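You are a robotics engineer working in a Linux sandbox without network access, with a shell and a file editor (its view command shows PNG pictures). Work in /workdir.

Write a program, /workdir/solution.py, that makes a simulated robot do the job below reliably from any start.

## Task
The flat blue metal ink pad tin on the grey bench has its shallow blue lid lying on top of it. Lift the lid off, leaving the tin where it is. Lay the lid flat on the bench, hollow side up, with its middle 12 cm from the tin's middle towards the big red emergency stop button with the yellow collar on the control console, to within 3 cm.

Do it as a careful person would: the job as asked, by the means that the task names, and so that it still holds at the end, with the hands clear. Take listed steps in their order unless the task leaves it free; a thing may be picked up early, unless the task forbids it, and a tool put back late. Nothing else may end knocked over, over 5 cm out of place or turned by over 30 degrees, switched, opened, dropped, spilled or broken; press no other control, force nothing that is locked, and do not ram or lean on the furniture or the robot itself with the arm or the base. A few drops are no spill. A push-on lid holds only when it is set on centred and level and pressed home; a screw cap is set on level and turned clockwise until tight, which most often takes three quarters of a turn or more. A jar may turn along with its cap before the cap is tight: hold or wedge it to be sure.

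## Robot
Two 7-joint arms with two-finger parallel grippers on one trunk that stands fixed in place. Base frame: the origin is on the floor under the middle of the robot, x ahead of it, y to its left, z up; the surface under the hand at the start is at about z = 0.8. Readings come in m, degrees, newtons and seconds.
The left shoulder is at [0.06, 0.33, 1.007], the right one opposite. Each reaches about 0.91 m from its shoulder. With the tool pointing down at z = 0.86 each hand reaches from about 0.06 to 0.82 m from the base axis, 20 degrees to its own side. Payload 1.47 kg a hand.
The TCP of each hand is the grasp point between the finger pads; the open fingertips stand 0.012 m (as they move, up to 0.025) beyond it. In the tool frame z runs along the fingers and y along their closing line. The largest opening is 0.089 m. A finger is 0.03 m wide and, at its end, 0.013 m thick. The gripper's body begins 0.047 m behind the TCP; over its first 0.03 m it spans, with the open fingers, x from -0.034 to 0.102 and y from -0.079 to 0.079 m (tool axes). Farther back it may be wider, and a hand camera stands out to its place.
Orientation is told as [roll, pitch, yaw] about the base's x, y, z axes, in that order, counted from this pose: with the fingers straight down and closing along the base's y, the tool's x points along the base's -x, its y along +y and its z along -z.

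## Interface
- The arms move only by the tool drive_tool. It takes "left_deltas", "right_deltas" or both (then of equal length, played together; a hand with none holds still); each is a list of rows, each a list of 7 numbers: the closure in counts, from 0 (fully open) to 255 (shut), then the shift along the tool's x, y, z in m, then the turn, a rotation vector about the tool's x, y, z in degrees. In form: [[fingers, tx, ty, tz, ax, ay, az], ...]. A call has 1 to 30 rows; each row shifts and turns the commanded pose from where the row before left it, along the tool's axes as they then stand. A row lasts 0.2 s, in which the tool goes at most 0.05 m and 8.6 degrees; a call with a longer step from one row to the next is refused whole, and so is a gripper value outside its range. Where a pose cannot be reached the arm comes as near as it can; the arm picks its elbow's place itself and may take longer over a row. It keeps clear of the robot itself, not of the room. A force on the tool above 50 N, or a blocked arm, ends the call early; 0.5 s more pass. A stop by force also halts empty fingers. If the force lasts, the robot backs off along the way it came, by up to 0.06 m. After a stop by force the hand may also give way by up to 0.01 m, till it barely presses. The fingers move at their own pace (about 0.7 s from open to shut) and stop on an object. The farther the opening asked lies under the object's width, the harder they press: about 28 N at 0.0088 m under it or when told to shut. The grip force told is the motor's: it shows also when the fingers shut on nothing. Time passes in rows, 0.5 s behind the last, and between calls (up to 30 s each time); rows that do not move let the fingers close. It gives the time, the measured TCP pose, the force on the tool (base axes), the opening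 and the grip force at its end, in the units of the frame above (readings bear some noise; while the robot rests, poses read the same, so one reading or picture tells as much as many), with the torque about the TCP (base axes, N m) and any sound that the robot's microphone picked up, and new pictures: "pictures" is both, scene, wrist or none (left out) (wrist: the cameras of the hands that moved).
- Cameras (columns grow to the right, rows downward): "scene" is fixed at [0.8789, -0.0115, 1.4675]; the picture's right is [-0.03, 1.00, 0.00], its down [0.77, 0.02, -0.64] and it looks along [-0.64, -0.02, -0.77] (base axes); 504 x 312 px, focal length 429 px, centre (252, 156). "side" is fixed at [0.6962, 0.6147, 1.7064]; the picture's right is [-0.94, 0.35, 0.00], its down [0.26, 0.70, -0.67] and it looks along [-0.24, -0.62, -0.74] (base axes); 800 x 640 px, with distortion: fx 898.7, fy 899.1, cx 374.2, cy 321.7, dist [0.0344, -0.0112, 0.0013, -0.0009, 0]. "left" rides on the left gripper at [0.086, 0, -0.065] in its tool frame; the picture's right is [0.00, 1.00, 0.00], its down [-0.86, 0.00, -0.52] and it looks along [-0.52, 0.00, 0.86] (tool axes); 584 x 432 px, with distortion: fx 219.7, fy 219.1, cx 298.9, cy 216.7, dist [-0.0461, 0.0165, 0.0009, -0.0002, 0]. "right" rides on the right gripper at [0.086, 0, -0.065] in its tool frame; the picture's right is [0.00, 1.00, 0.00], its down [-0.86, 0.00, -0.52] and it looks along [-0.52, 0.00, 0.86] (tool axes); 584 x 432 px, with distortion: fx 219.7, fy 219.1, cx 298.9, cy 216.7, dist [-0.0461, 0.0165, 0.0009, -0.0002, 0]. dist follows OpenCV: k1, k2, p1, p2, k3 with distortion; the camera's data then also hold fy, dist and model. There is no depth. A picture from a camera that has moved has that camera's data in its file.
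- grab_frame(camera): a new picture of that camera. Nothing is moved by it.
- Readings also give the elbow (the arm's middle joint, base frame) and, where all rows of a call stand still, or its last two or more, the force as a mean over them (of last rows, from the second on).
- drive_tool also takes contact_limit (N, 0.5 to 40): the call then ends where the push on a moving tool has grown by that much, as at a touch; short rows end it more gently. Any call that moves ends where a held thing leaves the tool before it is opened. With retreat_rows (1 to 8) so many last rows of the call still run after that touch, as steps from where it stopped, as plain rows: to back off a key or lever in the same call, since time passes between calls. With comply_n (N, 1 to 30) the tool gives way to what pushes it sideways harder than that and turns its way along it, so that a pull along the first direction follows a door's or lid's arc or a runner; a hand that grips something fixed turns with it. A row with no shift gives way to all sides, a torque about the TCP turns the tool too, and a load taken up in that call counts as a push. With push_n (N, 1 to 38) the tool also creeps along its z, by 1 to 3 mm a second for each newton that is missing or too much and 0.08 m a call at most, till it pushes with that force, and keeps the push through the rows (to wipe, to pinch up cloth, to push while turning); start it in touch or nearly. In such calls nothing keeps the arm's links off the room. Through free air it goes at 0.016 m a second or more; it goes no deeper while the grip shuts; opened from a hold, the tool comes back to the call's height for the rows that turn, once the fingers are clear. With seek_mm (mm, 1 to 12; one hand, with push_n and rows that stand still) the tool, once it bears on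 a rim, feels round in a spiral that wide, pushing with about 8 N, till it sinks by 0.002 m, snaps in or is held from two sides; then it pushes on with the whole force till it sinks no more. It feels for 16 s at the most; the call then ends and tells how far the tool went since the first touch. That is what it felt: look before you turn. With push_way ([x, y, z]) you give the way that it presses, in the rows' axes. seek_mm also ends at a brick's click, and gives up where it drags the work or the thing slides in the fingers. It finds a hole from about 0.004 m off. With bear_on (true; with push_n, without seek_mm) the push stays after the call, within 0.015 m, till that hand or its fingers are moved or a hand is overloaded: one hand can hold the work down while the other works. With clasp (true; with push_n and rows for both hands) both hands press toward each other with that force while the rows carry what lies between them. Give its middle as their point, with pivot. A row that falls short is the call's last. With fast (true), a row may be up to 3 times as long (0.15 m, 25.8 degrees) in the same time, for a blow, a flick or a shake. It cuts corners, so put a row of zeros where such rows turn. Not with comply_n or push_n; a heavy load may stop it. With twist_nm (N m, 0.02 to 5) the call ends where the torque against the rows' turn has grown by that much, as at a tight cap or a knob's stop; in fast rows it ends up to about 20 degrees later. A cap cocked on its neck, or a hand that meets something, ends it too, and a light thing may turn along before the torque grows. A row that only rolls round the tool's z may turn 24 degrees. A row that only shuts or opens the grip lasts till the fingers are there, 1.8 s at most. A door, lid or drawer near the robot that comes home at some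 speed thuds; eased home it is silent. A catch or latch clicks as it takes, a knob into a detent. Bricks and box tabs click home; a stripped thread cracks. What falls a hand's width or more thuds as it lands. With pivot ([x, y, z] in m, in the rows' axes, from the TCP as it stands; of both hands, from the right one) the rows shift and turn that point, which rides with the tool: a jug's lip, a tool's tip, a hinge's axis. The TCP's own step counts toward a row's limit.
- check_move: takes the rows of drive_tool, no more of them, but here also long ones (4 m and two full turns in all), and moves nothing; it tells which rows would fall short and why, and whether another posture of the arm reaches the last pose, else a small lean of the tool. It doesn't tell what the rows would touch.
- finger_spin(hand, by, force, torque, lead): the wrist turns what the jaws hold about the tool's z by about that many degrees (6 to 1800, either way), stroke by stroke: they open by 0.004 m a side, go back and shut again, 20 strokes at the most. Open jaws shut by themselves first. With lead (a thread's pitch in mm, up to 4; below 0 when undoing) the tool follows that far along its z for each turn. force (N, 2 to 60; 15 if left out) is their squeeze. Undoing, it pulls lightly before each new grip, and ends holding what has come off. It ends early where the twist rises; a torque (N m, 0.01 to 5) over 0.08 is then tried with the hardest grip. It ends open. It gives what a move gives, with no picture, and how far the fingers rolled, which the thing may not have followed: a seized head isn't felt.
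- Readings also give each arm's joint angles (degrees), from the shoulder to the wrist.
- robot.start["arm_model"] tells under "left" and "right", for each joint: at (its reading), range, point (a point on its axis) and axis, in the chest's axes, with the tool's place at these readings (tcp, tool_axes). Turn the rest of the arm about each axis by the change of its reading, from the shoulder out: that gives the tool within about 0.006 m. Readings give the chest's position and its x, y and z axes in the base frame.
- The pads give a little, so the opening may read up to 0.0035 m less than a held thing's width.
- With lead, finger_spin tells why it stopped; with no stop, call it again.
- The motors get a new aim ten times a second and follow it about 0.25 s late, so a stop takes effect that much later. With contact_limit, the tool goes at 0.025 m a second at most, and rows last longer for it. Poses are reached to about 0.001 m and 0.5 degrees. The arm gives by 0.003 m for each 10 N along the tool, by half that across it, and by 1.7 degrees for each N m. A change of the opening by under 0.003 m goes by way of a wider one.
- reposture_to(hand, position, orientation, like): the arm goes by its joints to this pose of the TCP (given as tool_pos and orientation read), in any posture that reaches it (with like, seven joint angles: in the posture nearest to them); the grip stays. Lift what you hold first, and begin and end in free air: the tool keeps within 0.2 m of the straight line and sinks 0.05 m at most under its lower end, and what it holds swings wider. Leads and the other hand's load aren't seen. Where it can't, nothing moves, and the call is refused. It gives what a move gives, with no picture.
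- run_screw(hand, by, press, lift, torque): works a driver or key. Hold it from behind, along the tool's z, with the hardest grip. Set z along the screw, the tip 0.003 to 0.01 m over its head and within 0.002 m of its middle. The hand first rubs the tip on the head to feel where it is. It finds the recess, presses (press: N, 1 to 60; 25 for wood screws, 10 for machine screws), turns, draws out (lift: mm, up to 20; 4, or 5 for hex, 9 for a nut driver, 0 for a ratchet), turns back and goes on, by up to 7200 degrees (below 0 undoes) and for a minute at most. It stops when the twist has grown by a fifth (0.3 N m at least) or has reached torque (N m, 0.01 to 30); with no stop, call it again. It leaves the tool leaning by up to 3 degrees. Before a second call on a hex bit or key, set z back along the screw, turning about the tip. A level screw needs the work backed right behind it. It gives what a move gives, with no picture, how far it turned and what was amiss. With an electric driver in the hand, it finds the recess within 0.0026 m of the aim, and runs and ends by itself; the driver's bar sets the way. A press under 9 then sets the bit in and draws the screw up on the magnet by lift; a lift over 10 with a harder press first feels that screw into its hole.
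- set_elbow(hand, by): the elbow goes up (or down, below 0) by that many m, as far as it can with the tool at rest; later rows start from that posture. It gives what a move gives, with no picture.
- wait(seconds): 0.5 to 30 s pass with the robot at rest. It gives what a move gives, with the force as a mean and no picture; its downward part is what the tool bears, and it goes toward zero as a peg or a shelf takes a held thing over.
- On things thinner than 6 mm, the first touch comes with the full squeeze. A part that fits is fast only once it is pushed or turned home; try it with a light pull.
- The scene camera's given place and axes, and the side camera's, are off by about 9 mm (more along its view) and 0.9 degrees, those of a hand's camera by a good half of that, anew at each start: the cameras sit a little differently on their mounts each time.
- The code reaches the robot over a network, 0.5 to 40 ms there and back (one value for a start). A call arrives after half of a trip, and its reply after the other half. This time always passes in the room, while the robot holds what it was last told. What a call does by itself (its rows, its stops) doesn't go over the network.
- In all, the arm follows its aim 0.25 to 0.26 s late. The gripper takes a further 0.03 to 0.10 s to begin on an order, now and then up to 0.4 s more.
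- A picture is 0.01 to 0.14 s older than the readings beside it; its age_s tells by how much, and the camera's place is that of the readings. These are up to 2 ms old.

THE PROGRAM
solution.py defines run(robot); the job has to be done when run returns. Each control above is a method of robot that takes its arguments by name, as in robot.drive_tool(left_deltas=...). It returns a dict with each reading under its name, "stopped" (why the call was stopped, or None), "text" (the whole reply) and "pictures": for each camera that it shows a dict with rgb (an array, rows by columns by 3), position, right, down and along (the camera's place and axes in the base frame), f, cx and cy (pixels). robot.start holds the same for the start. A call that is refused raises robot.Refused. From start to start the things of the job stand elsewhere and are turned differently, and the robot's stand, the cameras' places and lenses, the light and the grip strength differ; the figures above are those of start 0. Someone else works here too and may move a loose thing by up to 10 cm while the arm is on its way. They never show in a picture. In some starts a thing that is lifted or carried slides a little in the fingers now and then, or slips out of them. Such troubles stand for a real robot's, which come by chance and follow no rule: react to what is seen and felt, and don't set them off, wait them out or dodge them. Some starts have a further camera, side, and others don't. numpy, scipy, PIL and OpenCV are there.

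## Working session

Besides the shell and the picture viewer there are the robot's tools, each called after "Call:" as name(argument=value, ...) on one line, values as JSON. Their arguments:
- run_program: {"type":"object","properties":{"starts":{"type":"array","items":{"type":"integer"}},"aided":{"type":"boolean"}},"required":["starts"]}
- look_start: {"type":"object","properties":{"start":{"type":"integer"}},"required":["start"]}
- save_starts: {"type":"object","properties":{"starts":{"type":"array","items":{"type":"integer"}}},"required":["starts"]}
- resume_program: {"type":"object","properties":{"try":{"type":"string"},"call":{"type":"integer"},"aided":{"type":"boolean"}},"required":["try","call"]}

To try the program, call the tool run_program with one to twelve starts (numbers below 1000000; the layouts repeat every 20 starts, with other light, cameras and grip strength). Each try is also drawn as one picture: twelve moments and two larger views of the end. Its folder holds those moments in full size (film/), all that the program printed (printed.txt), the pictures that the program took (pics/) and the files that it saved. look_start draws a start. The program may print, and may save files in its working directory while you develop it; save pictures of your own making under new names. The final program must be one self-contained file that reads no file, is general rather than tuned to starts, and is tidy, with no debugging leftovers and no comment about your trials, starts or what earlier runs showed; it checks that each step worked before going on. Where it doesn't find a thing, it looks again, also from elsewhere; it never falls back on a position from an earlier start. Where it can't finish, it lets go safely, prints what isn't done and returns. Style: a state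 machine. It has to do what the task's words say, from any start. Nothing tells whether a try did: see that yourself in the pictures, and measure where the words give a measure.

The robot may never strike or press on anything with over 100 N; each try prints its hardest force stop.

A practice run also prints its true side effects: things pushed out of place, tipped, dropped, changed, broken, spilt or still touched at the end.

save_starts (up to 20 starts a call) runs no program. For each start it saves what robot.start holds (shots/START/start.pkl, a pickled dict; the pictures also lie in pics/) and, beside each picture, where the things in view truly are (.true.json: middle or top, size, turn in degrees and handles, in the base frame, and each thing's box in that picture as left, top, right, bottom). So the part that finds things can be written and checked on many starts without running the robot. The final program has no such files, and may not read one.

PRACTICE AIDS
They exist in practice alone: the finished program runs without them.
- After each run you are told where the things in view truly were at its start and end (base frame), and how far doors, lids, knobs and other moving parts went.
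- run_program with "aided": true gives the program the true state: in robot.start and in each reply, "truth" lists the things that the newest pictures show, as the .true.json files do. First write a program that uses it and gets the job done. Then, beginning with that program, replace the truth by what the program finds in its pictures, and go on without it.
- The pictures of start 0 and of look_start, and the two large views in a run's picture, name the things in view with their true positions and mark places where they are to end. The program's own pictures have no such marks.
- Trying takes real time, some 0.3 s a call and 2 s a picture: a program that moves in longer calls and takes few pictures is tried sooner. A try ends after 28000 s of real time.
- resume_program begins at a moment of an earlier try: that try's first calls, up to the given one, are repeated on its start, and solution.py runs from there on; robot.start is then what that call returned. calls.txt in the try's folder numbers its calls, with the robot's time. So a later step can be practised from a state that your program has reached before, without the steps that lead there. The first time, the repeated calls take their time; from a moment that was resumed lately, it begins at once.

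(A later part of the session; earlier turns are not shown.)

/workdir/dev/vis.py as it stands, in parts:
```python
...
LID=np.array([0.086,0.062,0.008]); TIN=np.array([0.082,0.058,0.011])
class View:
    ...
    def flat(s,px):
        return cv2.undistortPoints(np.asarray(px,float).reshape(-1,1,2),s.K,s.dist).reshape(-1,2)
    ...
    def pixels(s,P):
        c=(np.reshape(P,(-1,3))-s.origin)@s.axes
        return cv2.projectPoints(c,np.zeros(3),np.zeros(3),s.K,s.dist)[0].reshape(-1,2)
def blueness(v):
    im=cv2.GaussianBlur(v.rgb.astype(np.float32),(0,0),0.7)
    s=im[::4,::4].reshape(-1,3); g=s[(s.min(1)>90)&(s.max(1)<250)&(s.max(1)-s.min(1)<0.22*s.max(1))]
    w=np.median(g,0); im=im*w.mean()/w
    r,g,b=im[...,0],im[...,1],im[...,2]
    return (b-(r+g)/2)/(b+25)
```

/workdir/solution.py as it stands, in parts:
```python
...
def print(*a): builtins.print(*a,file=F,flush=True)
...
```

Call:
run_program(starts=[1,3,8,10,11,12,13,14,15,16,17,18], aided=true)

```text
start 1: the program ran to its end; ended at 27 s after 16 calls; force stops 0; side effects: none; picture: runs/004_start1/film.png
truly, at the start (base frame, m): ink pad lid middle [0.59, 0.07, 0.815], turned -90.0 degrees; grey bench top top [0.75, -0.32, 0.8], turned -90.0 degrees; ink pad middle [0.59, 0.07, 0.805], turned -90.0 degrees
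truly, at the end (base frame, m): ink pad lid middle [0.659, -0.015, 0.804], turned -90.0 degrees; grey bench top top [0.75, -0.32, 0.8], turned -90.0 degrees; ink pad middle [0.59, 0.07, 0.805], turned -90.0 degrees; main switch middle [0.968, -0.18, 0.865], turned to 90.0 degrees (shut 0.0, open 90.0); fan switch middle [0.968, -0.245, 0.865], turned to 0.0 degrees (shut 0.0, open 120.0); belt switch middle [0.968, -0.313, 0.865], turned to 0.0 degrees (shut -50.0, open 50.0); work carrier middle [0.729, -0.47, 0.837], turned -90.0 degrees
truly, parts that move: main switch turns from 0 (shut) to 90 (open) degrees: 90 at the start, 90 to 90 on the way, 90 at the end; fan switch turns from 0 (shut) to 120 (open) degrees: 0 at the start, 0 to 0 on the way, 0 at the end; belt switch turns from -50 (shut) to 50 (open) degrees: 0 at the start, 0 to 0 on the way, 0 at the end

start 3: the program ran to its end; ended at 28 s after 16 calls; force stops 0; side effects: none; picture: runs/004_start3/film.png
truly, at the start (base frame, m): ink pad lid middle [0.615, 0.07, 0.815], turned -90.0 degrees; grey bench top top [0.75, -0.32, 0.8], turned -90.0 degrees; ink pad middle [0.615, 0.07, 0.805], turned -90.0 degrees
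truly, at the end (base frame, m): ink pad lid middle [0.682, -0.016, 0.804], turned -90.0 degrees; grey bench top top [0.75, -0.32, 0.8], turned -90.0 degrees; ink pad middle [0.615, 0.07, 0.805], turned -90.0 degrees; main switch middle [0.968, -0.18, 0.865], turned to 90.0 degrees (shut 0.0, open 90.0); fan switch middle [0.968, -0.245, 0.865], turned to 0.0 degrees (shut 0.0, open 120.0); belt switch middle [0.968, -0.313, 0.865], turned to 0.0 degrees (shut -50.0, open 50.0); work carrier middle [0.729, -0.47, 0.837], turned -90.0 degrees
truly, parts that move: main switch turns from 0 (shut) to 90 (open) degrees: 90 at the start, 90 to 90 on the way, 90 at the end; fan switch turns from 0 (shut) to 120 (open) degrees: 0 at the start, 0 to 0 on the way, 0 at the end; belt switch turns from -50 (shut) to 50 (open) degrees: 0 at the start, 0 to 0 on the way, 0 at the end

start 8: the program ran to its end; ended at 26 s after 16 calls; force stops 0; side effects: none; picture: runs/004_start8/film.png
truly, at the start (base frame, m): ink pad lid middle [0.559, 0.07, 0.815], turned -90.0 degrees; grey bench top top [0.65, -0.32, 0.8], turned -90.0 degrees; ink pad middle [0.559, 0.07, 0.805], turned -90.0 degrees; work carrier middle [0.629, -0.47, 0.837], turned -90.0 degrees
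truly, at the end (base frame, m): ink pad lid middle [0.622, -0.022, 0.804], turned -90.0 degrees; grey bench top top [0.65, -0.32, 0.8], turned -90.0 degrees; ink pad middle [0.559, 0.07, 0.805], turned -90.0 degrees; main switch middle [0.868, -0.18, 0.865], turned to 90.0 degrees (shut 0.0, open 90.0); fan switch middle [0.868, -0.245, 0.865], turned to 0.0 degrees (shut 0.0, open 120.0); work carrier middle [0.629, -0.47, 0.837], turned -90.0 degrees; belt switch middle [0.868, -0.313, 0.865], turned to 0.0 degrees (shut -50.0, open 50.0); table direction switch middle [0.868, -0.38, 0.865], turned to 0.0 degrees (shut 0.0, open 90.0)
truly, parts that move: main switch turns from 0 (shut) to 90 (open) degrees: 90 at the start, 90 to 90 on the way, 90 at the end; fan switch turns from 0 (shut) to 120 (open) degrees: 0 at the start, 0 to 0 on the way, 0 at the end; belt switch turns from -50 (shut) to 50 (open) degrees: 0 at the start, 0 to 0 on the way, 0 at the end; table direction switch turns from 0 (shut) to 90 (open) degrees: 0 at the start, 0 to 0 on the way, 0 at the end

start 10: the program ran to its end; ended at 28 s after 16 calls; force stops 0; side effects: none; picture: runs/004_start10/film.png
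truly, at the start (base frame, m): ink pad lid middle [0.648, 0.12, 0.815], turned -90.0 degrees; grey bench top top [0.75, -0.27, 0.8], turned -90.0 degrees; ink pad middle [0.648, 0.12, 0.805], turned -90.0 degrees; work carrier middle [0.729, -0.42, 0.837], turned -90.0 degrees
truly, at the end (base frame, m): ink pad lid middle [0.711, 0.032, 0.804], turned -90.0 degrees; grey bench top top [0.75, -0.27, 0.8], turned -90.0 degrees; ink pad middle [0.648, 0.12, 0.805], turned -90.0 degrees; main switch middle [0.968, -0.13, 0.865], turned to 90.0 degrees (shut 0.0, open 90.0); fan switch middle [0.968, -0.195, 0.865], turned to 0.0 degrees (shut 0.0, open 120.0); belt switch middle [0.968, -0.263, 0.865], turned to 0.0 degrees (shut -50.0, open 50.0); work carrier middle [0.729, -0.42, 0.837], turned -90.0 degrees
truly, parts that move: main switch turns from 0 (shut) to 90 (open) degrees: 90 at the start, 90 to 90 on the way, 90 at the end; fan switch turns from 0 (shut) to 120 (open) degrees: 0 at the start, 0 to 0 on the way, 0 at the end; belt switch turns from -50 (shut) to 50 (open) degrees: 0 at the start, 0 to 0 on the way, 0 at the end; table direction switch turns from 0 (shut) to 90 (open) degrees: 0 at the start, 0 to 0 on the way, 0 at the end

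start 11: the program ran to its end; ended at 25 s after 16 calls; force stops 0; side effects: none; picture: runs/004_start11/film.png
truly, at the start (base frame, m): ink pad lid middle [0.486, 0.07, 0.815], turned -90.0 degrees; grey bench top top [0.7, -0.32, 0.8], turned -90.0 degrees; ink pad middle [0.486, 0.07, 0.805], turned -90.0 degrees; work carrier middle [0.679, -0.47, 0.837], turned -90.0 degrees
truly, at the end (base frame, m): ink pad lid middle [0.561, -0.011, 0.804], turned -90.0 degrees; grey bench top top [0.7, -0.32, 0.8], turned -90.0 degrees; ink pad middle [0.486, 0.07, 0.805], turned -90.0 degrees; main switch middle [0.918, -0.18, 0.865], turned to 90.0 degrees (shut 0.0, open 90.0); work carrier middle [0.679, -0.47, 0.837], turned -90.0 degrees; fan switch middle [0.918, -0.245, 0.865], turned to 0.0 degrees (shut 0.0, open 120.0)
truly, parts that move: main switch turns from 0 (shut) to 90 (open) degrees: 90 at the start, 90 to 90 on the way, 90 at the end; fan switch turns from 0 (shut) to 120 (open) degrees: 0 at the start, 0 to 0 on the way, 0 at the end

start 12: the program ran to its end; ended at 16 s after 12 calls; force stops 0; side effects: none; picture: runs/004_start12/film.png
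truly, at the start (base frame, m): ink pad lid middle [0.548, 0.12, 0.815], turned -90.0 degrees; grey bench top top [0.75, -0.27, 0.8], turned -90.0 degrees; ink pad middle [0.548, 0.12, 0.805], turned -90.0 degrees; work carrier middle [0.729, -0.42, 0.837], turned -90.0 degrees
truly, at the end (base frame, m): ink pad lid middle [0.548, 0.12, 0.815], turned -90.0 degrees; grey bench top top [0.75, -0.27, 0.8], turned -90.0 degrees; ink pad middle [0.548, 0.12, 0.805], turned -90.0 degrees; work carrier middle [0.729, -0.42, 0.837], turned -90.0 degrees

start 13: the program ran to its end; ended at 26 s after 16 calls; force stops 0; side effects: none; picture: runs/004_start13/film.png
truly, at the start (base frame, m): ink pad lid middle [0.574, 0.07, 0.815], turned -90.0 degrees; grey bench top top [0.7, -0.32, 0.8], turned -90.0 degrees; ink pad middle [0.574, 0.07, 0.805], turned -90.0 degrees
truly, at the end (base frame, m): ink pad lid middle [0.64, -0.018, 0.804], turned -90.0 degrees; grey bench top top [0.7, -0.32, 0.8], turned -90.0 degrees; ink pad middle [0.574, 0.07, 0.805], turned -90.0 degrees; main switch middle [0.918, -0.18, 0.865], turned to 90.0 degrees (shut 0.0, open 90.0); fan switch middle [0.918, -0.245, 0.865], turned to 0.0 degrees (shut 0.0, open 120.0); work carrier middle [0.679, -0.47, 0.837], turned -90.0 degrees; belt switch middle [0.918, -0.313, 0.865], turned to 0.0 degrees (shut -50.0, open 50.0)
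truly, parts that move: main switch turns from 0 (shut) to 90 (open) degrees: 90 at the start, 90 to 90 on the way, 90 at the end; fan switch turns from 0 (shut) to 120 (open) degrees: 0 at the start, 0 to 0 on the way, 0 at the end; belt switch turns from -50 (shut) to 50 (open) degrees: 0 at the start, 0 to 0 on the way, 0 at the end

start 14: the program ran to its end; ended at 26 s after 16 calls; force stops 0; side effects: none; picture: runs/004_start14/film.png
truly, at the start (base frame, m): ink pad lid middle [0.58, 0.12, 0.815], turned -90.0 degrees; grey bench top top [0.75, -0.27, 0.8], turned -90.0 degrees; ink pad middle [0.58, 0.12, 0.805], turned -90.0 degrees
truly, at the end (base frame, m): ink pad lid middle [0.649, 0.034, 0.804], turned -90.0 degrees; grey bench top top [0.75, -0.27, 0.8], turned -90.0 degrees; ink pad middle [0.58, 0.12, 0.805], turned -90.0 degrees; main switch middle [0.968, -0.13, 0.865], turned to 90.0 degrees (shut 0.0, open 90.0); fan switch middle [0.968, -0.195, 0.865], turned to 0.0 degrees (shut 0.0, open 120.0); work carrier middle [0.729, -0.42, 0.837], turned -90.0 degrees; belt switch middle [0.968, -0.263, 0.865], turned to 0.0 degrees (shut -50.0, open 50.0)
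truly, parts that move: main switch turns from 0 (shut) to 90 (open) degrees: 90 at the start, 90 to 90 on the way, 90 at the end; fan switch turns from 0 (shut) to 120 (open) degrees: 0 at the start, 0 to 0 on the way, 0 at the end; belt switch turns from -50 (shut) to 50 (open) degrees: 0 at the start, 0 to 0 on the way, 0 at the end

start 15: the program ran to its end; ended at 27 s after 16 calls; force stops 0; side effects: none; picture: runs/004_start15/film.png
truly, at the start (base frame, m): ink pad lid middle [0.478, 0.12, 0.815], turned -90.0 degrees; grey bench top top [0.7, -0.27, 0.8], turned -90.0 degrees; ink pad middle [0.478, 0.12, 0.805], turned -90.0 degrees; work carrier middle [0.679, -0.42, 0.837], turned -90.0 degrees
truly, at the end (base frame, m): ink pad lid middle [0.553, 0.039, 0.804], turned -90.0 degrees; grey bench top top [0.7, -0.27, 0.8], turned -90.0 degrees; ink pad middle [0.478, 0.12, 0.805], turned -90.0 degrees; work carrier middle [0.679, -0.42, 0.837], turned -90.0 degrees; main switch middle [0.918, -0.13, 0.865], turned to 90.0 degrees (shut 0.0, open 90.0); fan switch middle [0.918, -0.195, 0.865], turned to 0.0 degrees (shut 0.0, open 120.0)
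truly, parts that move: main switch turns from 0 (shut) to 90 (open) degrees: 90 at the start, 90 to 90 on the way, 90 at the end; fan switch turns from 0 (shut) to 120 (open) degrees: 0 at the start, 0 to 0 on the way, 0 at the end

start 16: the program ran to its end; ended at 26 s after 16 calls; force stops 0; side effects: none; picture: runs/004_start16/film.png
truly, at the start (base frame, m): ink pad lid middle [0.531, 0.02, 0.815], turned -90.0 degrees; grey bench top top [0.7, -0.37, 0.8], turned -90.0 degrees; ink pad middle [0.531, 0.02, 0.805], turned -90.0 degrees; work carrier middle [0.679, -0.52, 0.837], turned -90.0 degrees
truly, at the end (base frame, m): ink pad lid middle [0.601, -0.065, 0.804], turned -90.0 degrees; grey bench top top [0.7, -0.37, 0.8], turned -90.0 degrees; ink pad middle [0.531, 0.02, 0.805], turned -90.0 degrees; main switch middle [0.918, -0.23, 0.865], turned to 90.0 degrees (shut 0.0, open 90.0); fan switch middle [0.918, -0.295, 0.865], turned to 0.0 degrees (shut 0.0, open 120.0); work carrier middle [0.679, -0.52, 0.837], turned -90.0 degrees; belt switch middle [0.918, -0.363, 0.865], turned to 0.0 degrees (shut -50.0, open 50.0)
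truly, parts that move: main switch turns from 0 (shut) to 90 (open) degrees: 90 at the start, 90 to 90 on the way, 90 at the end; fan switch turns from 0 (shut) to 120 (open) degrees: 0 at the start, 0 to 0 on the way, 0 at the end; belt switch turns from -50 (shut) to 50 (open) degrees: 0 at the start, 0 to 0 on the way, 0 at the end

start 17: the program ran to its end; ended at 27 s after 16 calls; force stops 0; side effects: none; picture: runs/004_start17/film.png
truly, at the start (base frame, m): ink pad lid middle [0.645, 0.083, 0.815], turned -90.0 degrees; grey bench top top [0.7, -0.37, 0.8], turned -90.0 degrees; ink pad middle [0.645, 0.083, 0.805], turned -90.0 degrees
truly, at the end (base frame, m): ink pad lid middle [0.695, -0.007, 0.804], turned -90.0 degrees; grey bench top top [0.7, -0.37, 0.8], turned -90.0 degrees; ink pad middle [0.645, 0.083, 0.805], turned -90.0 degrees; main switch middle [0.918, -0.23, 0.865], turned to 90.0 degrees (shut 0.0, open 90.0); fan switch middle [0.918, -0.295, 0.865], turned to 0.0 degrees (shut 0.0, open 120.0); work carrier middle [0.679, -0.52, 0.837], turned -90.0 degrees; belt switch middle [0.918, -0.363, 0.865], turned to 0.0 degrees (shut -50.0, open 50.0)
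truly, parts that move: main switch turns from 0 (shut) to 90 (open) degrees: 90 at the start, 90 to 90 on the way, 90 at the end; fan switch turns from 0 (shut) to 120 (open) degrees: 0 at the start, 0 to 0 on the way, 0 at the end; belt switch turns from -50 (shut) to 50 (open) degrees: 0 at the start, 0 to 0 on the way, 0 at the end

start 18: the program ran to its end; ended at 27 s after 16 calls; force stops 0; side effects: none; picture: runs/004_start18/film.png
truly, at the start (base frame, m): ink pad lid middle [0.561, 0.07, 0.815], turned -90.0 degrees; grey bench top top [0.75, -0.32, 0.8], turned -90.0 degrees; ink pad middle [0.561, 0.07, 0.805], turned -90.0 degrees
truly, at the end (base frame, m): ink pad lid middle [0.633, -0.013, 0.804], turned -90.0 degrees; grey bench top top [0.75, -0.32, 0.8], turned -90.0 degrees; ink pad middle [0.561, 0.07, 0.805], turned -90.0 degrees; main switch middle [0.968, -0.18, 0.865], turned to 90.0 degrees (shut 0.0, open 90.0); fan switch middle [0.968, -0.245, 0.865], turned to 0.0 degrees (shut 0.0, open 120.0); work carrier middle [0.729, -0.47, 0.837], turned -90.0 degrees; belt switch middle [0.968, -0.313, 0.865], turned to 0.0 degrees (shut -50.0, open 50.0)
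truly, parts that move: main switch turns from 0 (shut) to 90 (open) degrees: 90 at the start, 90 to 90 on the way, 90 at the end; fan switch turns from 0 (shut) to 120 (open) degrees: 0 at the start, 0 to 0 on the way, 0 at the end; belt switch turns from -50 (shut) to 50 (open) degrees: 0 at the start, 0 to 0 on the way, 0 at the end
```

```bash
cd /workdir; for i in 1 3 8 12 10; do echo == $i; grep -E '^(close|lift|carry|touch|up)' runs/004_start$i/notes.txt | sed 's/stopped in row.*the c//' | cut -c1-130; done; grep -h -E '^(lift|carry)' runs/004_start1[1-8]/notes.txt | cut -c1-100
```

```text
== 1
close [-0.1  0.3 -0.1] gap 0.0618 25.7  12.7 []
lift [-0.5  1.1 -0.7] gap 0.0618 25.2  14.5 ([0.59, 0.07, 0.846], -90.0, 0) ([0.59, 0.07, 0.805], -90.0, 0) []
carry [-0.6  0.4  0.8] gap 0.0618 26.1  17.0 ([0.659, -0.015, 0.838], -90.0, 0) ([0.59, 0.07, 0.805], -90.0, 0) []
touch [0.1 1.4 4.9] gap 0.0618 25.8 stopped in row 11 (left hand): the force on the tool changed by as much as was asked; the  21.
up [-0.7  0.4 -0.4] gap 0.0781 0.1  23.6 ([0.659, -0.015, 0.804], -90.0, 0) ([0.59, 0.07, 0.805], -90.0, 0) []
== 3
close [-1.1 -0.2 -1. ] gap 0.0622 21.0  12.1 []
lift [ 0.1 -1.2  0.6] gap 0.0622 20.9  13.8 ([0.615, 0.069, 0.848], -90.0, 0) ([0.615, 0.07, 0.805], -90.0, 0) []
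carry [ 0.2 -0.1  0.6] gap 0.0622 21.2  16.4 ([0.682, -0.017, 0.838], -90.0, 0) ([0.615, 0.07, 0.805], -90.0, 0) []
touch [-0.1  0.4  4.9] gap 0.0622 20.6 stopped in row 11 (left hand): the force on the tool changed by as much as was asked; the  
up [-0.3 -0.2 -0.6] gap 0.0782 0.0  22.9 ([0.682, -0.016, 0.804], -90.0, 0) ([0.615, 0.07, 0.805], -90.0, 0) []
== 8
close [ 0.   1.  -0.3] gap 0.0622 25.3  12.2 []
lift [-0.1 -0.2 -1.4] gap 0.0622 25.3  14.0 ([0.559, 0.069, 0.846], -90.0, 0) ([0.559, 0.07, 0.805], -90.0, 0) []
carry [-0.1 -0.2  0.3] gap 0.0622 25.8  16.5 ([0.621, -0.022, 0.831], -90.0, 0) ([0.559, 0.07, 0.805], -90.0, 0) []
touch [ 0.3 -0.5  7.2] gap 0.0622 26.1  20.1 ([0.622, -0.022, 0.804], -90.0, 0) ([0.559, 0.07, 0.805], -90.0, 0) []
up [-0.3 -0.3  0.3] gap 0.0779 0.1  22.0 ([0.622, -0.022, 0.804], -90.0, 0) ([0.559, 0.07, 0.805], -90.0, 0) []
== 12
close [ -4.8 -12.8 166.3] gap 0.0394 0.1  9.9 []
lift [-14.1 -12.2 163.3] gap 0.0394 0.1  11.7 ([0.548, 0.12, 0.815], -90.0, 0) ([0.548, 0.12, 0.805], -90.0, 0) []
== 10
close [0.  0.7 0.1] gap 0.0619 28.4  13.4 []
lift [-0.1  0.8  0.1] gap 0.0619 28.1  15.1 ([0.648, 0.121, 0.847], -90.0, 0) ([0.648, 0.12, 0.805], -90.0, 0) []
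carry [ 0.7 -0.9  0.4] gap 0.0619 28.0  17.6 ([0.712, 0.029, 0.837], -90.0, 0) ([0.648, 0.12, 0.805], -90.0, 0) []
touch [0.2 1.5 4.9] gap 0.0619 27.8 stopped in row 11 (left hand): the force on the tool changed by as much as was asked; the  21.
up [-1.4  0.6 -0.8] gap 0.078 0.2  24.7 ([0.711, 0.032, 0.804], -90.0, 0) ([0.648, 0.12, 0.805], -90.0, 0) []
lift [ 0.  -0.7  0.3] gap 0.0621 23.0  13.7 ([0.486, 0.069, 0.846], -90.0, 0) ([0.486, 0.07, 0.805],
carry [-0.1  0.6 -0.3] gap 0.0621 23.3  16.3 ([0.56, -0.011, 0.836], -90.0, 0) ([0.486, 0.07, 0.805]
lift [-14.1 -12.2 163.3] gap 0.0394 0.1  11.7 ([0.548, 0.12, 0.815], -90.0, 0) ([0.548, 0.12, 0.805]
lift [0.3 0.2 0.1] gap 0.0621 28.0  13.6 ([0.574, 0.07, 0.847], -90.0, 0) ([0.574, 0.07, 0.805], -90
carry [-0.   0.4 -0.1] gap 0.0621 28.0  16.1 ([0.64, -0.018, 0.837], -90.0, 0) ([0.574, 0.07, 0.805]
lift [0.1 0.  0.5] gap 0.0622 28.7  14.1 ([0.58, 0.119, 0.847], -89.0, 0) ([0.58, 0.12, 0.805], -90.
carry [ 0.1  0.3 -0.9] gap 0.0622 28.1  16.6 ([0.651, 0.035, 0.836], -89.0, 0) ([0.58, 0.12, 0.805],
lift [0.1 0.7 0. ] gap 0.062 19.7  15.1 ([0.478, 0.12, 0.847], -90.0, 0) ([0.478, 0.12, 0.805], -90.
carry [ 0.3  1.  -0.9] gap 0.062 20.0  17.6 ([0.553, 0.04, 0.836], -90.0, 0) ([0.478, 0.12, 0.805], 
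lift [-0.2 -0.2 -0.4] gap 0.062 28.0  13.7 ([0.531, 0.019, 0.847], -90.0, 0) ([0.531, 0.02, 0.805], 
carry [-0.1 -0.   0.4] gap 0.062 27.8  16.2 ([0.601, -0.065, 0.838], -90.0, 0) ([0.531, 0.02, 0.805]
lift [0.4 0.3 0. ] gap 0.0618 28.5  14.2 ([0.645, 0.083, 0.847], -90.0, 0) ([0.645, 0.083, 0.805], -
carry [-3.6  6.7  0.9] gap 0.0618 28.6  16.7 ([0.695, -0.007, 0.838], -90.0, 0) ([0.645, 0.083, 0.80
lift [-0.3  0.1  0.2] gap 0.0618 27.9  13.6 ([0.561, 0.07, 0.847], -90.0, 0) ([0.561, 0.07, 0.805], 
carry [0.7 0.2 0.6] gap 0.0618 27.9  16.1 ([0.634, -0.013, 0.837], -90.0, 0) ([0.561, 0.07, 0.805], 
```

```bash
cd /workdir; cut -c1-220 runs/004_start12/notes.txt; python3 - <<'E'
import pickle
for t,l in pickle.load(open('runs/004_start12/log.pkl','rb'))[:5]:
    print(t,l['left_tool_pos'],l['left_orientation'],l['left_joint angles'],l['stopped'], [x for x in l['text'].split('\n') if ':' not in x or 'short' in x or 'allow' in x])
E
```

```text
c1 [ 0.2 -1.2  0.6] gap 0.0888 0.0  1.8 ([0.548, 0.12, 0.815], -90.0, 0) ([0.548, 0.12, 0.805], -90.0, 0) []
c2 [-1.9 -0.4  1.6] gap 0.0887 0.1  3.5 ([0.548, 0.12, 0.815], -90.0, 0) ([0.548, 0.12, 0.805], -90.0, 0) []
park [-0.8  1.   1.2] gap 0.0888 0.0  5.0 []
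hover [-31.  -12.4 129.6] gap 0.0887 0.0  6.9 ([0.548, 0.12, 0.815], -90.0, 0) ([0.548, 0.12, 0.805], -90.0, 0) []
near [ -4.8 -12.8 134. ] gap 0.0887 0.1  8.1 ([0.548, 0.12, 0.815], -90.0, 0) ([0.548, 0.12, 0.805], -90.0, 0) []
down [ -4.8 -12.8 166.2] gap 0.0887 0.0  8.8 ([0.548, 0.12, 0.815], -90.0, 0) ([0.548, 0.12, 0.805], -90.0, 0) []
close [ -4.8 -12.8 166.3] gap 0.0394 0.1  9.9 []
lift [-14.1 -12.2 163.3] gap 0.0394 0.1  11.7 ([0.548, 0.12, 0.815], -90.0, 0) ([0.548, 0.12, 0.805], -90.0, 0) []
rise [-26.5 -10.9 162. ] gap 0.0888 0.0  13.1 []
look [-72.4  21.4 101.4] gap 0.0888 0.0  13.8 ([0.548, 0.12, 0.815], -90.0, 0) ([0.548, 0.12, 0.805], -90.0, 0) []
look2 [ 54.5  41.8 115.7] gap 0.0888 0.2  15.1 ([0.548, 0.12, 0.815], -90.0, 0) ([0.548, 0.12, 0.805], -90.0, 0) []
look3 [ 16.2  -7.8 122. ] gap 0.0888 0.2  16.1 ([0.548, 0.12, 0.815], -90.0, 0) ([0.548, 0.12, 0.805], -90.0, 0) []
c1 [0.4415, 0.3006, 1.0428] [0.0, 0.0, 0.0] [-66.9, -38.4, 53.6, 121.6, 30.2, 84.4, 156.6] None ["right joints allow a turn about the tool's z of: [360.0, -50.0]"]
c2 [0.4981, 0.0996, 1.1516] [0.1, -25.0, -24.9] [-54.2, -40.5, 56.4, 108.6, 44.3, 73.2, 152.2] None ["left joints allow a turn about the tool's z of: [350.0, -30.0]"]
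hover [0.517, 0.1076, 1.0796] [-6.4, -16.8, 17.6] [-94.4, -87.9, 46.8, 105.1, 83.5, 114.7, 175.6] None ['left hand out of reach, approached as far as the arm can: row 6 (row 6: joint 7 at its end (1 is at the shoulder); short by 0.01 m and 5.0 degrees)', "left joints allow a turn about the tool's z of: [360.0, 0.0]"]
near [0.5432, 0.1072, 0.994] [-6.5, -16.6, 17.5] [-91.2, -93.9, 57.0, 111.8, 89.4, 106.1, 175.6] None ["left joints allow a turn about the tool's z of: [350.0, 0.0]"]
down [0.5432, 0.1072, 0.9942] [-6.5, -16.7, 17.5] [-91.2, -94.0, 56.9, 111.8, 89.4, 106.1, 175.6] None ['left hand out of reach, approached as far as the arm can: row 1 (row 1: joint 7 at its end (1 is at the shoulder); short by 0.008 m and 0.0 degrees)', "left joints allow a turn about the tool's z of: [350.0, 0.0]"]
```

View /workdir/runs/004_start12/film.png

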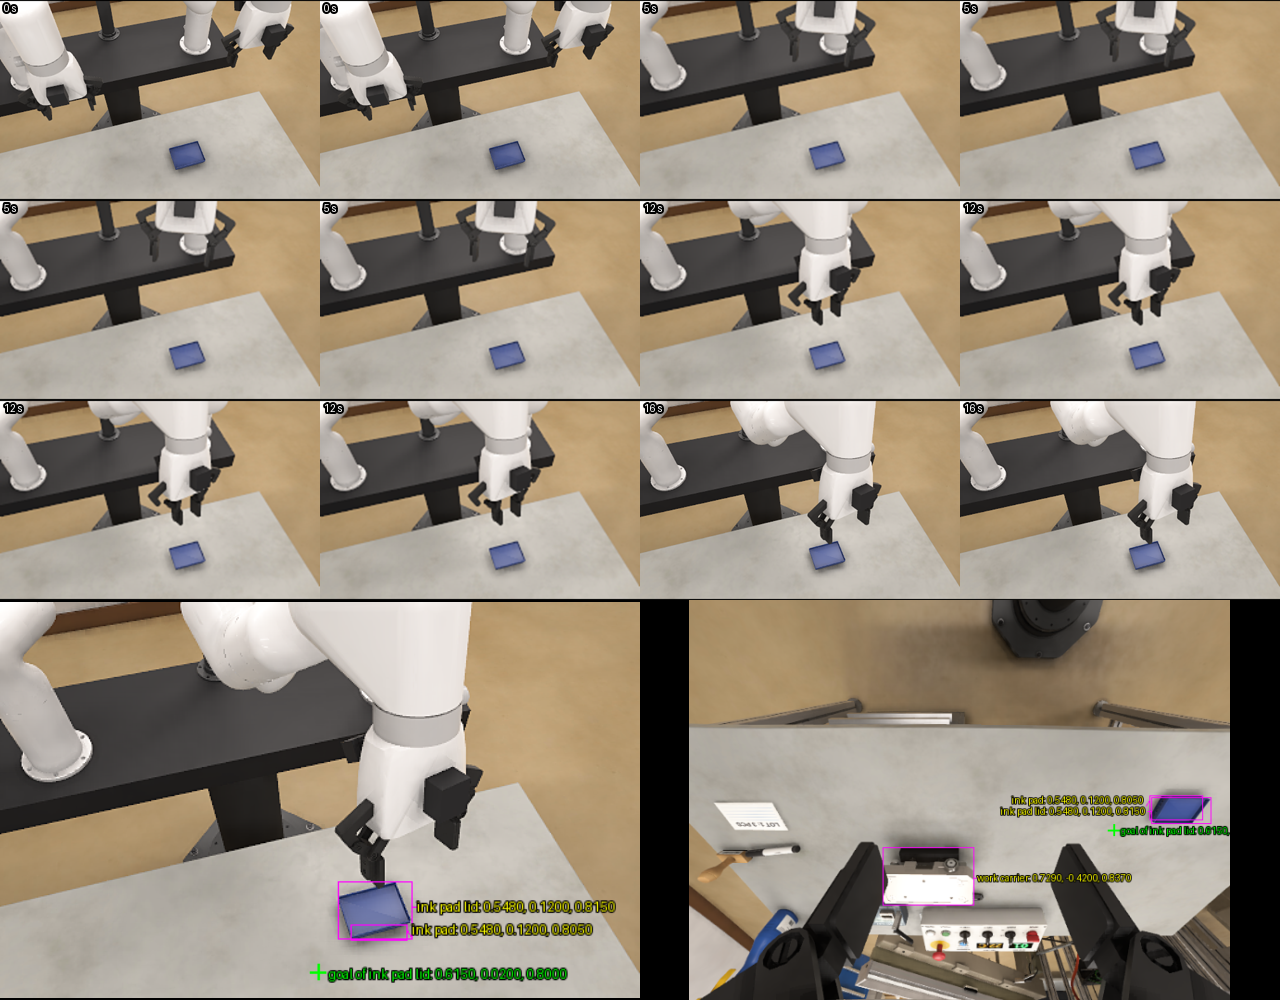

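```bash
cd /workdir; python3 - <<'E'
import pickle
for i in range(20):
    s=pickle.load(open(f'shots/{i}/start.pkl','rb'))
    print(i,[round(a) for a in s['left_joint angles']],s['left_elbow'],[round(a) for a in s['right_joint angles']],s['right_elbow'])
E
cat >> dev/vis.py <<'E'
def box(c,R,size):
    s=np.array([[a,b,d] for a in(-.5,.5) for b in(-.5,.5) for d in(0,1)])*size
    return c+s@R.T
def Rz(a): return Rotation.from_euler('z',a).as_matrix()
def outline(mask,score,level):
    c=max(cv2.findContours(mask.astype(np.uint8),cv2.RETR_EXTERNAL,cv2.CHAIN_APPROX_NONE)[0],key=len)[:,0].astype(float)
    return c
def sdist(v,pts,corners):
    c=(corners-v.origin)@v.axes; q=(c[:,:2]/c[:,2:])
    h=q[cv2.convexHull(q.astype(np.float32),returnPoints=False)[:,0]]
    e=np.roll(h,-1,0)-h; n=np.column_stack([e[:,1],-e[:,0]])/np.linalg.norm(e,axis=1)[:,None]
    return ((pts@n.T)-(h*n).sum(1)).max(1)*v.K[0,0]
E
cat > dev/t2.py <<'E'
import sys; sys.path.insert(0,'dev')
from vis import *
import pickle,glob
for r in sorted(glob.glob('runs/003*'))+sorted(glob.glob('runs/004_start1?')):
    if r.endswith('12'): continue
    log=dict(pickle.load(open(r+'/log.pkl','rb'))); out=[]
    for tag in ['hover','near','down']:
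        l=log[tag]; v=View(l['pictures']['left']); t=np.array([t for t in l['truth'] if t['name']=='ink pad lid'][0]['centre'])
        b=blueness(v); n,lab=cv2.connectedComponents((b>0.17).astype(np.uint8)); u=v.pixels(t)[0].astype(int)
        c=outline(lab==lab[u[1],u[0]],b,0); f=v.flat(c)
        def res(p):
            R=Rz(p[3]); return np.minimum(sdist(v,f,box(p[:3]+[0,0,0.011],R,LID)),sdist(v,f,box(p[:3],R,TIN)))+0.0
        s=least_squares(res,[t[0],t[1],0.8,np.pi/2],loss='soft_l1',x_scale=[.001,.001,.001,.02])
        out.append(f"{np.round((s.x[:3]-[t[0],t[1],0.8])*1000,1)} {np.degrees(s.x[3])-90:.1f} {np.sqrt(np.mean(s.fun**2)):.2f}")
    print(r[5:],' | '.join(out))
E
python3 dev/t2.py
```

```text
0 [61, -26, -23, 121, -10, 83, -138] [0.0396, 0.4145, 1.2896] [82, -30, -48, 119, -22, 83, -139] [0.0805, -0.4512, 1.2801]
1 [61, -24, -22, 118, -9, 84, -139] [0.0394, 0.4062, 1.2935] [83, -22, -51, 123, -18, 72, -140] [0.0884, -0.4144, 1.2915]
2 [61, -26, -23, 121, -10, 83, -138] [0.0381, 0.4127, 1.2897] [-81, 29, 100, 110, -30, 77, -153] [0.1314, -0.4561, 1.2658]
3 [37, -23, -16, 122, -6, 80, -156] [0.0159, 0.3806, 1.2978] [47, -9, -18, 113, -3, 76, -150] [0.0722, -0.3385, 1.3078]
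4 [69, -36, -50, 123, -28, 82, -151] [0.047, 0.4798, 1.2623] [86, -22, -51, 114, -17, 81, -140] [0.093, -0.4149, 1.2921]
5 [38, -19, -16, 128, -5, 71, -155] [0.0331, 0.3681, 1.3017] [49, -19, -12, 115, -4, 84, -142] [0.037, -0.3695, 1.2996]
6 [40, -13, -14, 122, -3, 70, -153] [0.0565, 0.3477, 1.3047] [83, -27, -48, 114, -20, 85, -140] [0.0857, -0.4341, 1.2843]
7 [36, -25, -16, 126, -7, 78, -157] [0.0031, 0.3886, 1.2951] [47, -9, -18, 117, -3, 71, -150] [0.0732, -0.3379, 1.3021]
8 [62, -28, -23, 121, -11, 85, -138] [0.0346, 0.4244, 1.2869] [87, -20, -52, 113, -16, 80, -140] [0.0945, -0.4002, 1.2939]
9 [58, -30, -35, 116, -16, 89, -153] [0.0307, 0.4377, 1.2835] [84, -26, -49, 117, -20, 81, -139] [0.0899, -0.432, 1.2846]
10 [92, -27, -67, 118, -26, 75, -145] [0.1132, 0.4446, 1.2765] [83, -22, -52, 125, -18, 70, -140] [0.0893, -0.4133, 1.2893]
11 [37, -24, -16, 127, -7, 76, -156] [0.0115, 0.3862, 1.2969] [82, -28, -49, 122, -21, 78, -139] [0.0853, -0.4382, 1.2844]
12 [-67, -38, 54, 122, 30, 84, 157] [0.0368, 0.169, 1.2548] [68, -12, -38, 122, -8, 68, -147] [0.0819, -0.3624, 1.2992]
13 [40, -13, -14, 122, -3, 71, -153] [0.0556, 0.3528, 1.3027] [58, -27, -21, 120, -9, 85, -140] [0.0317, -0.4126, 1.2923]
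14 [46, -32, -24, 121, -12, 89, -155] [-0.0062, 0.4276, 1.2783] [31, -4, 0, 112, 0, 72, -149] [0.0886, -0.314, 1.3025]
15 [67, -31, -37, 116, -18, 90, -145] [0.0457, 0.4471, 1.279] [23, 0, 4, 104, 0, 75, -152] [0.1073, -0.3044, 1.2996]
16 [27, -7, 2, 111, 0, 76, -151] [0.0736, 0.3207, 1.3061] [92, -42, -60, 124, -36, 82, -134] [0.1101, -0.505, 1.2442]
17 [59, -33, -22, 121, -12, 90, -140] [0.0152, 0.4404, 1.2827] [63, -31, -25, 121, -13, 88, -138] [0.0298, -0.4391, 1.2854]
18 [36, -25, -16, 123, -7, 81, -157] [0.0066, 0.3869, 1.294] [47, -9, -18, 114, -3, 74, -150] [0.071, -0.3385, 1.3035]
19 [79, -24, -56, 123, -21, 72, -148] [0.0867, 0.43, 1.2866] [82, -26, -49, 120, -20, 78, -140] [0.0837, -0.4323, 1.2898]
003_start0 [ 7.8  3.7 -4. ] -0.6 0.49 | [ 7.   4.1 -1.7] -0.7 0.75 | [ 6.6  4.1 -0.7] -0.6 0.87
003_start1 [-6.1 -7.2  9.8] -0.2 0.34 | [-5.5 -6.9 11. ] -0.2 0.70 | [-5.5 -6.5 11.6] -0.2 0.84
003_start2 [ 1.6 -2.   4.8] -0.2 0.35 | [ 0.4 -0.9  6. ] -0.2 0.86 | [ 0.2 -0.7  6.6] -0.2 0.93
003_start3 [-0.2 -0.6 -3.4] 0.2 0.38 | [-0.2 -0.6 -2.2] 0.4 0.52 | [-0.3 -0.7 -1.3] 0.4 0.60
003_start4 [-2.1 -0.6  3.2] 0.1 0.35 | [-2.8 -1.7  5.5] -0.0 0.63 | [-3.5 -1.8  5.2] 0.0 0.74
003_start5 [ 1.2  5.5 -3.7] -0.7 0.45 | [ 0.6  6.9 -3. ] -0.8 0.77 | [ 1.4  6.3 -1.2] -0.8 0.81
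003_start6 [ 0.6  0.9 -3.7] 0.0 0.48 | [ 0.   1.7 -0.8] 0.1 0.67 | [-0.1  2.  -0.1] 0.1 0.79
003_start7 [  8.    2.5 -10. ] -0.0 0.36 | [ 7.8  3.7 -8.2] -0.2 0.72 | [ 7.8  3.8 -7.6] -0.2 0.78
003_start8 [-2.5  2.1 -8. ] -0.3 0.41 | [-2.   3.  -5.9] -0.4 0.56 | [-2.4  2.2 -5.4] -0.4 0.59
003_start9 [-0.8 -5.  -8.1] 0.0 0.35 | [ 0.1 -3.8 -4.6] 0.2 0.55 | [-0.6 -4.8 -5.6] 0.2 0.74
004_start10 [-3.1  1.2 -6.4] 0.4 0.53 | [-2.4  2.2 -2.4] 0.2 0.72 | [-3.   1.6 -2.7] 0.1 0.95
004_start11 [ 4.1  5.7 -2.1] 0.0 0.40 | [4.2 5.5 0.3] -0.1 0.69 | [3.5 5.2 0.8] -0.1 0.88
004_start13 [ 1.6 -5.1  0.7] -0.4 0.42 | [ 0.6 -4.   2.3] -0.5 0.71 | [ 0.5 -3.8  3.1] -0.5 0.95
004_start14 [-1.2 -4.4 -8.7] 0.2 0.40 | [-2.2 -3.7 -7.9] 0.0 0.68 | [-2.6 -3.6 -7.1] 0.1 0.80
004_start15 [ 0.8 -0.1 -4.7] 0.1 0.40 | [ 1.7  1.4 -3. ] -0.2 0.71 | [ 0.6  0.9 -2. ] -0.2 1.03
004_start16 [-5.2  1.8 -1.2] 0.3 0.49 | [-5.5  2.2  1. ] 0.1 0.66 | [-6.1  2.1  1.9] 0.1 0.78
004_start17 [ 2.2  2.9 -2.8] 0.2 0.33 | [ 2.9  3.6 -0.6] 0.1 0.62 | [2.9 3.5 0.2] -0.0 0.88
004_start18 [  3.  -10.1   4.5] -0.0 0.35 | [ 2.9 -8.2  6.2] -0.0 0.85 | [ 1.9 -7.7  5.8] 0.2 1.11
```

```bash
cd /workdir; cat > dev/t3.py <<'E'
import sys; sys.path.insert(0,'dev')
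from vis import *
import pickle,glob
ims=[]
for r in ['003_start0','003_start1','003_start7']:
    log=dict(pickle.load(open('runs/'+r+'/log.pkl','rb'))); l=log['down']; v=View(l['pictures']['left'])
    R=Rotation.from_euler('xyz',l['left_orientation'],degrees=True).as_matrix()@np.diag([-1,1,-1.]); p=np.array(l['left_tool_pos'])
    print(r,R.T@(v.origin-p),(R.T@v.axes).round(3).tolist(),v.K[0,0],v.K[:2,2])
    x0,y0=130,170; k=5
    im=v.rgb[y0:y0+180,x0:x0+340,::-1]; im=cv2.resize((255*(im/255.)**0.5).astype(np.uint8),None,fx=k,fy=k,interpolation=cv2.INTER_CUBIC)
    g=l['left_finger_gap']/2
    for P in [[a,b*g,0.012] for a in(-.015,.015) for b in(-1,1)]:
        u=(v.pixels(p+R@P)[0]-[x0,y0]+.5)*k; cv2.circle(im,tuple(u.astype(int)),4,(0,0,255),-1)
    ims.append(im)
cv2.imwrite('pics/a.png',cv2.resize(np.vstack(ims[:2]),None,fx=.8,fy=.8,interpolation=cv2.INTER_AREA))
E
python3 dev/t3.py
```

```text
003_start0 [ 0.08678873 -0.00134833 -0.06525157] [[-0.003, -0.856, -0.517], [1.0, -0.002, -0.002], [0.001, -0.517, 0.856]] 219.7 [298.9 216.7]
003_start1 [ 0.08688332  0.00145184 -0.06555174] [[-0.0, -0.856, -0.517], [1.0, 0.001, -0.001], [0.001, -0.517, 0.856]] 219.7 [298.9 216.7]
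003_start7 [ 0.0853  0.001  -0.0653] [[0.001, -0.856, -0.517], [1.0, 0.0, 0.002], [-0.001, -0.517, 0.856]] 219.7 [298.9 216.7]
```

View /workdir/pics/a.png

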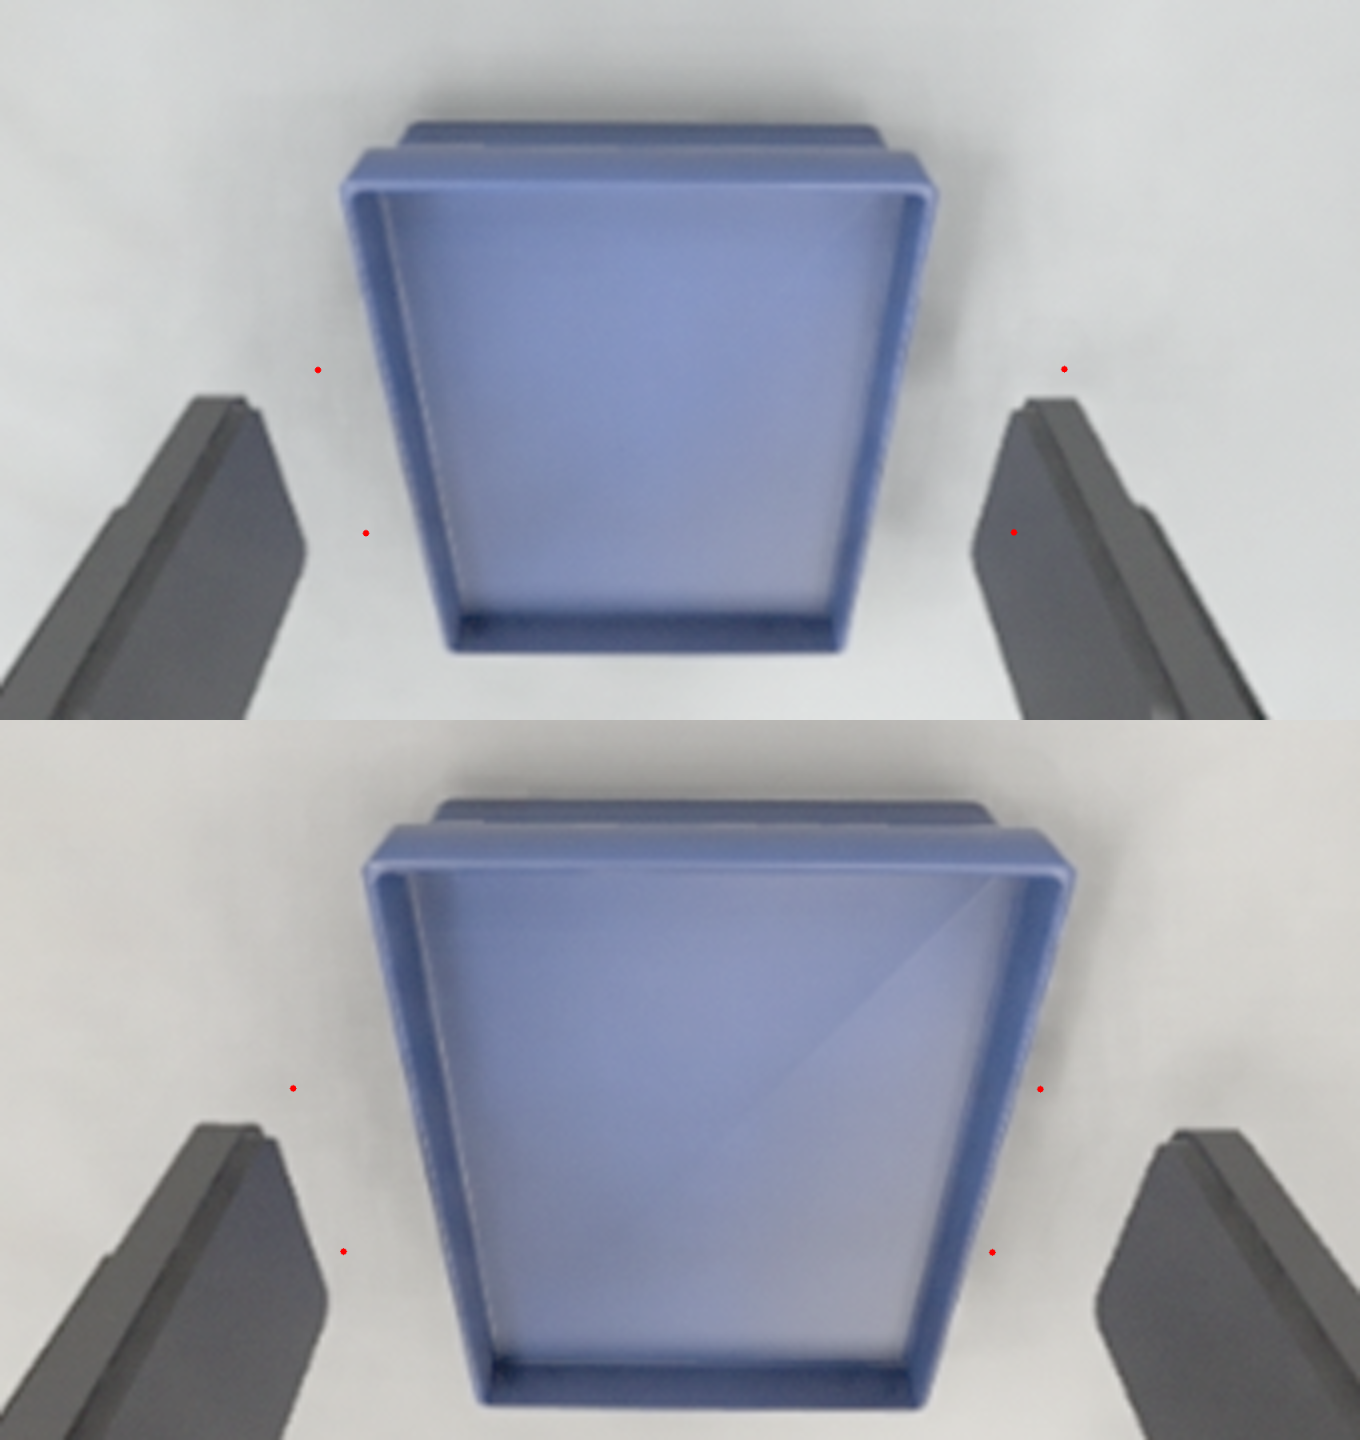

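```bash
cd /workdir; cat > dev/t4.py <<'E'
import sys; sys.path.insert(0,'dev')
from vis import *
import pickle,glob
np.set_printoptions(suppress=True,precision=1,linewidth=200)
for r in ['003_start0','003_start5']:
  for tag,l in pickle.load(open('runs/'+r+'/log.pkl','rb')):
    if 'left' not in l['pictures']: continue
    v=View(l['pictures']['left'])
    R=Rotation.from_euler('xyz',l['left_orientation'],degrees=True).as_matrix()@np.diag([-1,1,-1.]); p=np.array(l['left_tool_pos'])
    t=[t for t in l['truth'] if t['name']=='ink pad lid'][0]['centre']
    M=np.array([[0,-.8563,-.5165],[1,0,0],[0,-.5165,.8563]])
    Rc=v.axes@M.T; pc=v.origin-Rc@[0.086,0,-0.065]
    print(r,tag,(R.T@(v.origin-p)-[0.086,0,-0.065])*1000,Rotation.from_matrix(R.T@Rc).as_rotvec(degrees=True).round(2),'lid-tcp',(t-p)*1000,'lid-camtcp',(t-pc)*1000)
E
python3 dev/t4.py
```

```text
003_start0 c2 [-1.5  0.1  0.4] [-0.  -0.1  0.1] lid-tcp [  45.3  -30.9 -334.9] lid-camtcp [  43.9  -30.2 -335.4]
003_start0 hover [ 0.8 -1.2 -0.2] [ 0.1 -0.1  0.1] lid-tcp [  -0.1    0.3 -137. ] lid-camtcp [  -1.5    1.  -137.3]
003_start0 near [ 0.9 -1.3 -0.4] [ 0.1 -0.1  0.2] lid-tcp [ -0.4   0.1 -43.9] lid-camtcp [ -2.1   0.9 -44.3]
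003_start0 down [ 0.8 -1.3 -0.3] [ 0.1 -0.1  0.1] lid-tcp [ -0.5  -0.2 -16.7] lid-camtcp [ -2.1   0.5 -17. ]
003_start0 lift [ 0.8 -1.  -0.5] [ 0.1 -0.   0.1] lid-tcp [  0.2  -0.7 -17. ] lid-camtcp [ -1.2   0.  -17.5]
003_start0 carry [ 1.  -1.2 -0.2] [ 0.1 -0.1  0.2] lid-tcp [  0.1  -0.7 -18.1] lid-camtcp [ -1.5   0.2 -18.5]
003_start0 touch [ 1.  -1.4 -0.4] [ 0.1 -0.1  0.1] lid-tcp [  0.3  -0.3 -18.3] lid-camtcp [ -1.4   0.6 -18.8]
003_start0 up [ 1.1 -1.3 -0.6] [ 0.1 -0.1  0.1] lid-tcp [ -0.7  -1.  -66.8] lid-camtcp [ -2.3  -0.1 -67.5]
003_start0 look [ 0.7 -1.3 -0.5] [ 0.1 -0.1  0.1] lid-tcp [  34.6  -44.4 -166.6] lid-camtcp [  33.   -43.8 -167.2]
003_start5 c2 [ 1.4  0.2 -0.9] [-0.1  0.  -0. ] lid-tcp [ 137.1   20.6 -333.8] lid-camtcp [ 138.5   19.6 -334. ]
003_start5 hover [ 0.1  1.  -0. ] [ 0.  -0.1  0. ] lid-tcp [   0.4    0.3 -137. ] lid-camtcp [   1.4    0.3 -137.1]
003_start5 near [-0.5  1.1 -0.4] [-0.1 -0.1  0. ] lid-tcp [ -0.6  -1.1 -46.6] lid-camtcp [  0.5  -1.7 -47.1]
003_start5 down [-0.2  1.2 -0.2] [-0.  -0.1  0. ] lid-tcp [ -1.   -1.7 -18.1] lid-camtcp [  0.2  -2.  -18.4]
003_start5 lift [-0.3  1.  -0.4] [-0. -0.  0.] lid-tcp [ -0.3  -1.6 -17.6] lid-camtcp [  0.7  -2.  -18.1]
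003_start5 carry [-0.2  1.2 -0.2] [-0.  -0.1  0. ] lid-tcp [ -0.1  -1.2 -18.1] lid-camtcp [  1.2  -1.5 -18.5]
003_start5 touch [-0.4  1.1 -0. ] [-0.1 -0.1 -0.1] lid-tcp [ -0.4  -1.4 -18. ] lid-camtcp [  0.8  -1.9 -18.1]
003_start5 up [-0.3  1.3 -0.4] [ 0. -0.  0.] lid-tcp [ -1.1  -2.8 -63.1] lid-camtcp [  0.1  -3.1 -63.5]
003_start5 look [ 0.1  0.9 -0.4] [-0.  -0.1 -0. ] lid-tcp [  20.2  -49.7 -160.5] lid-camtcp [  21.2  -49.7 -161. ]
```

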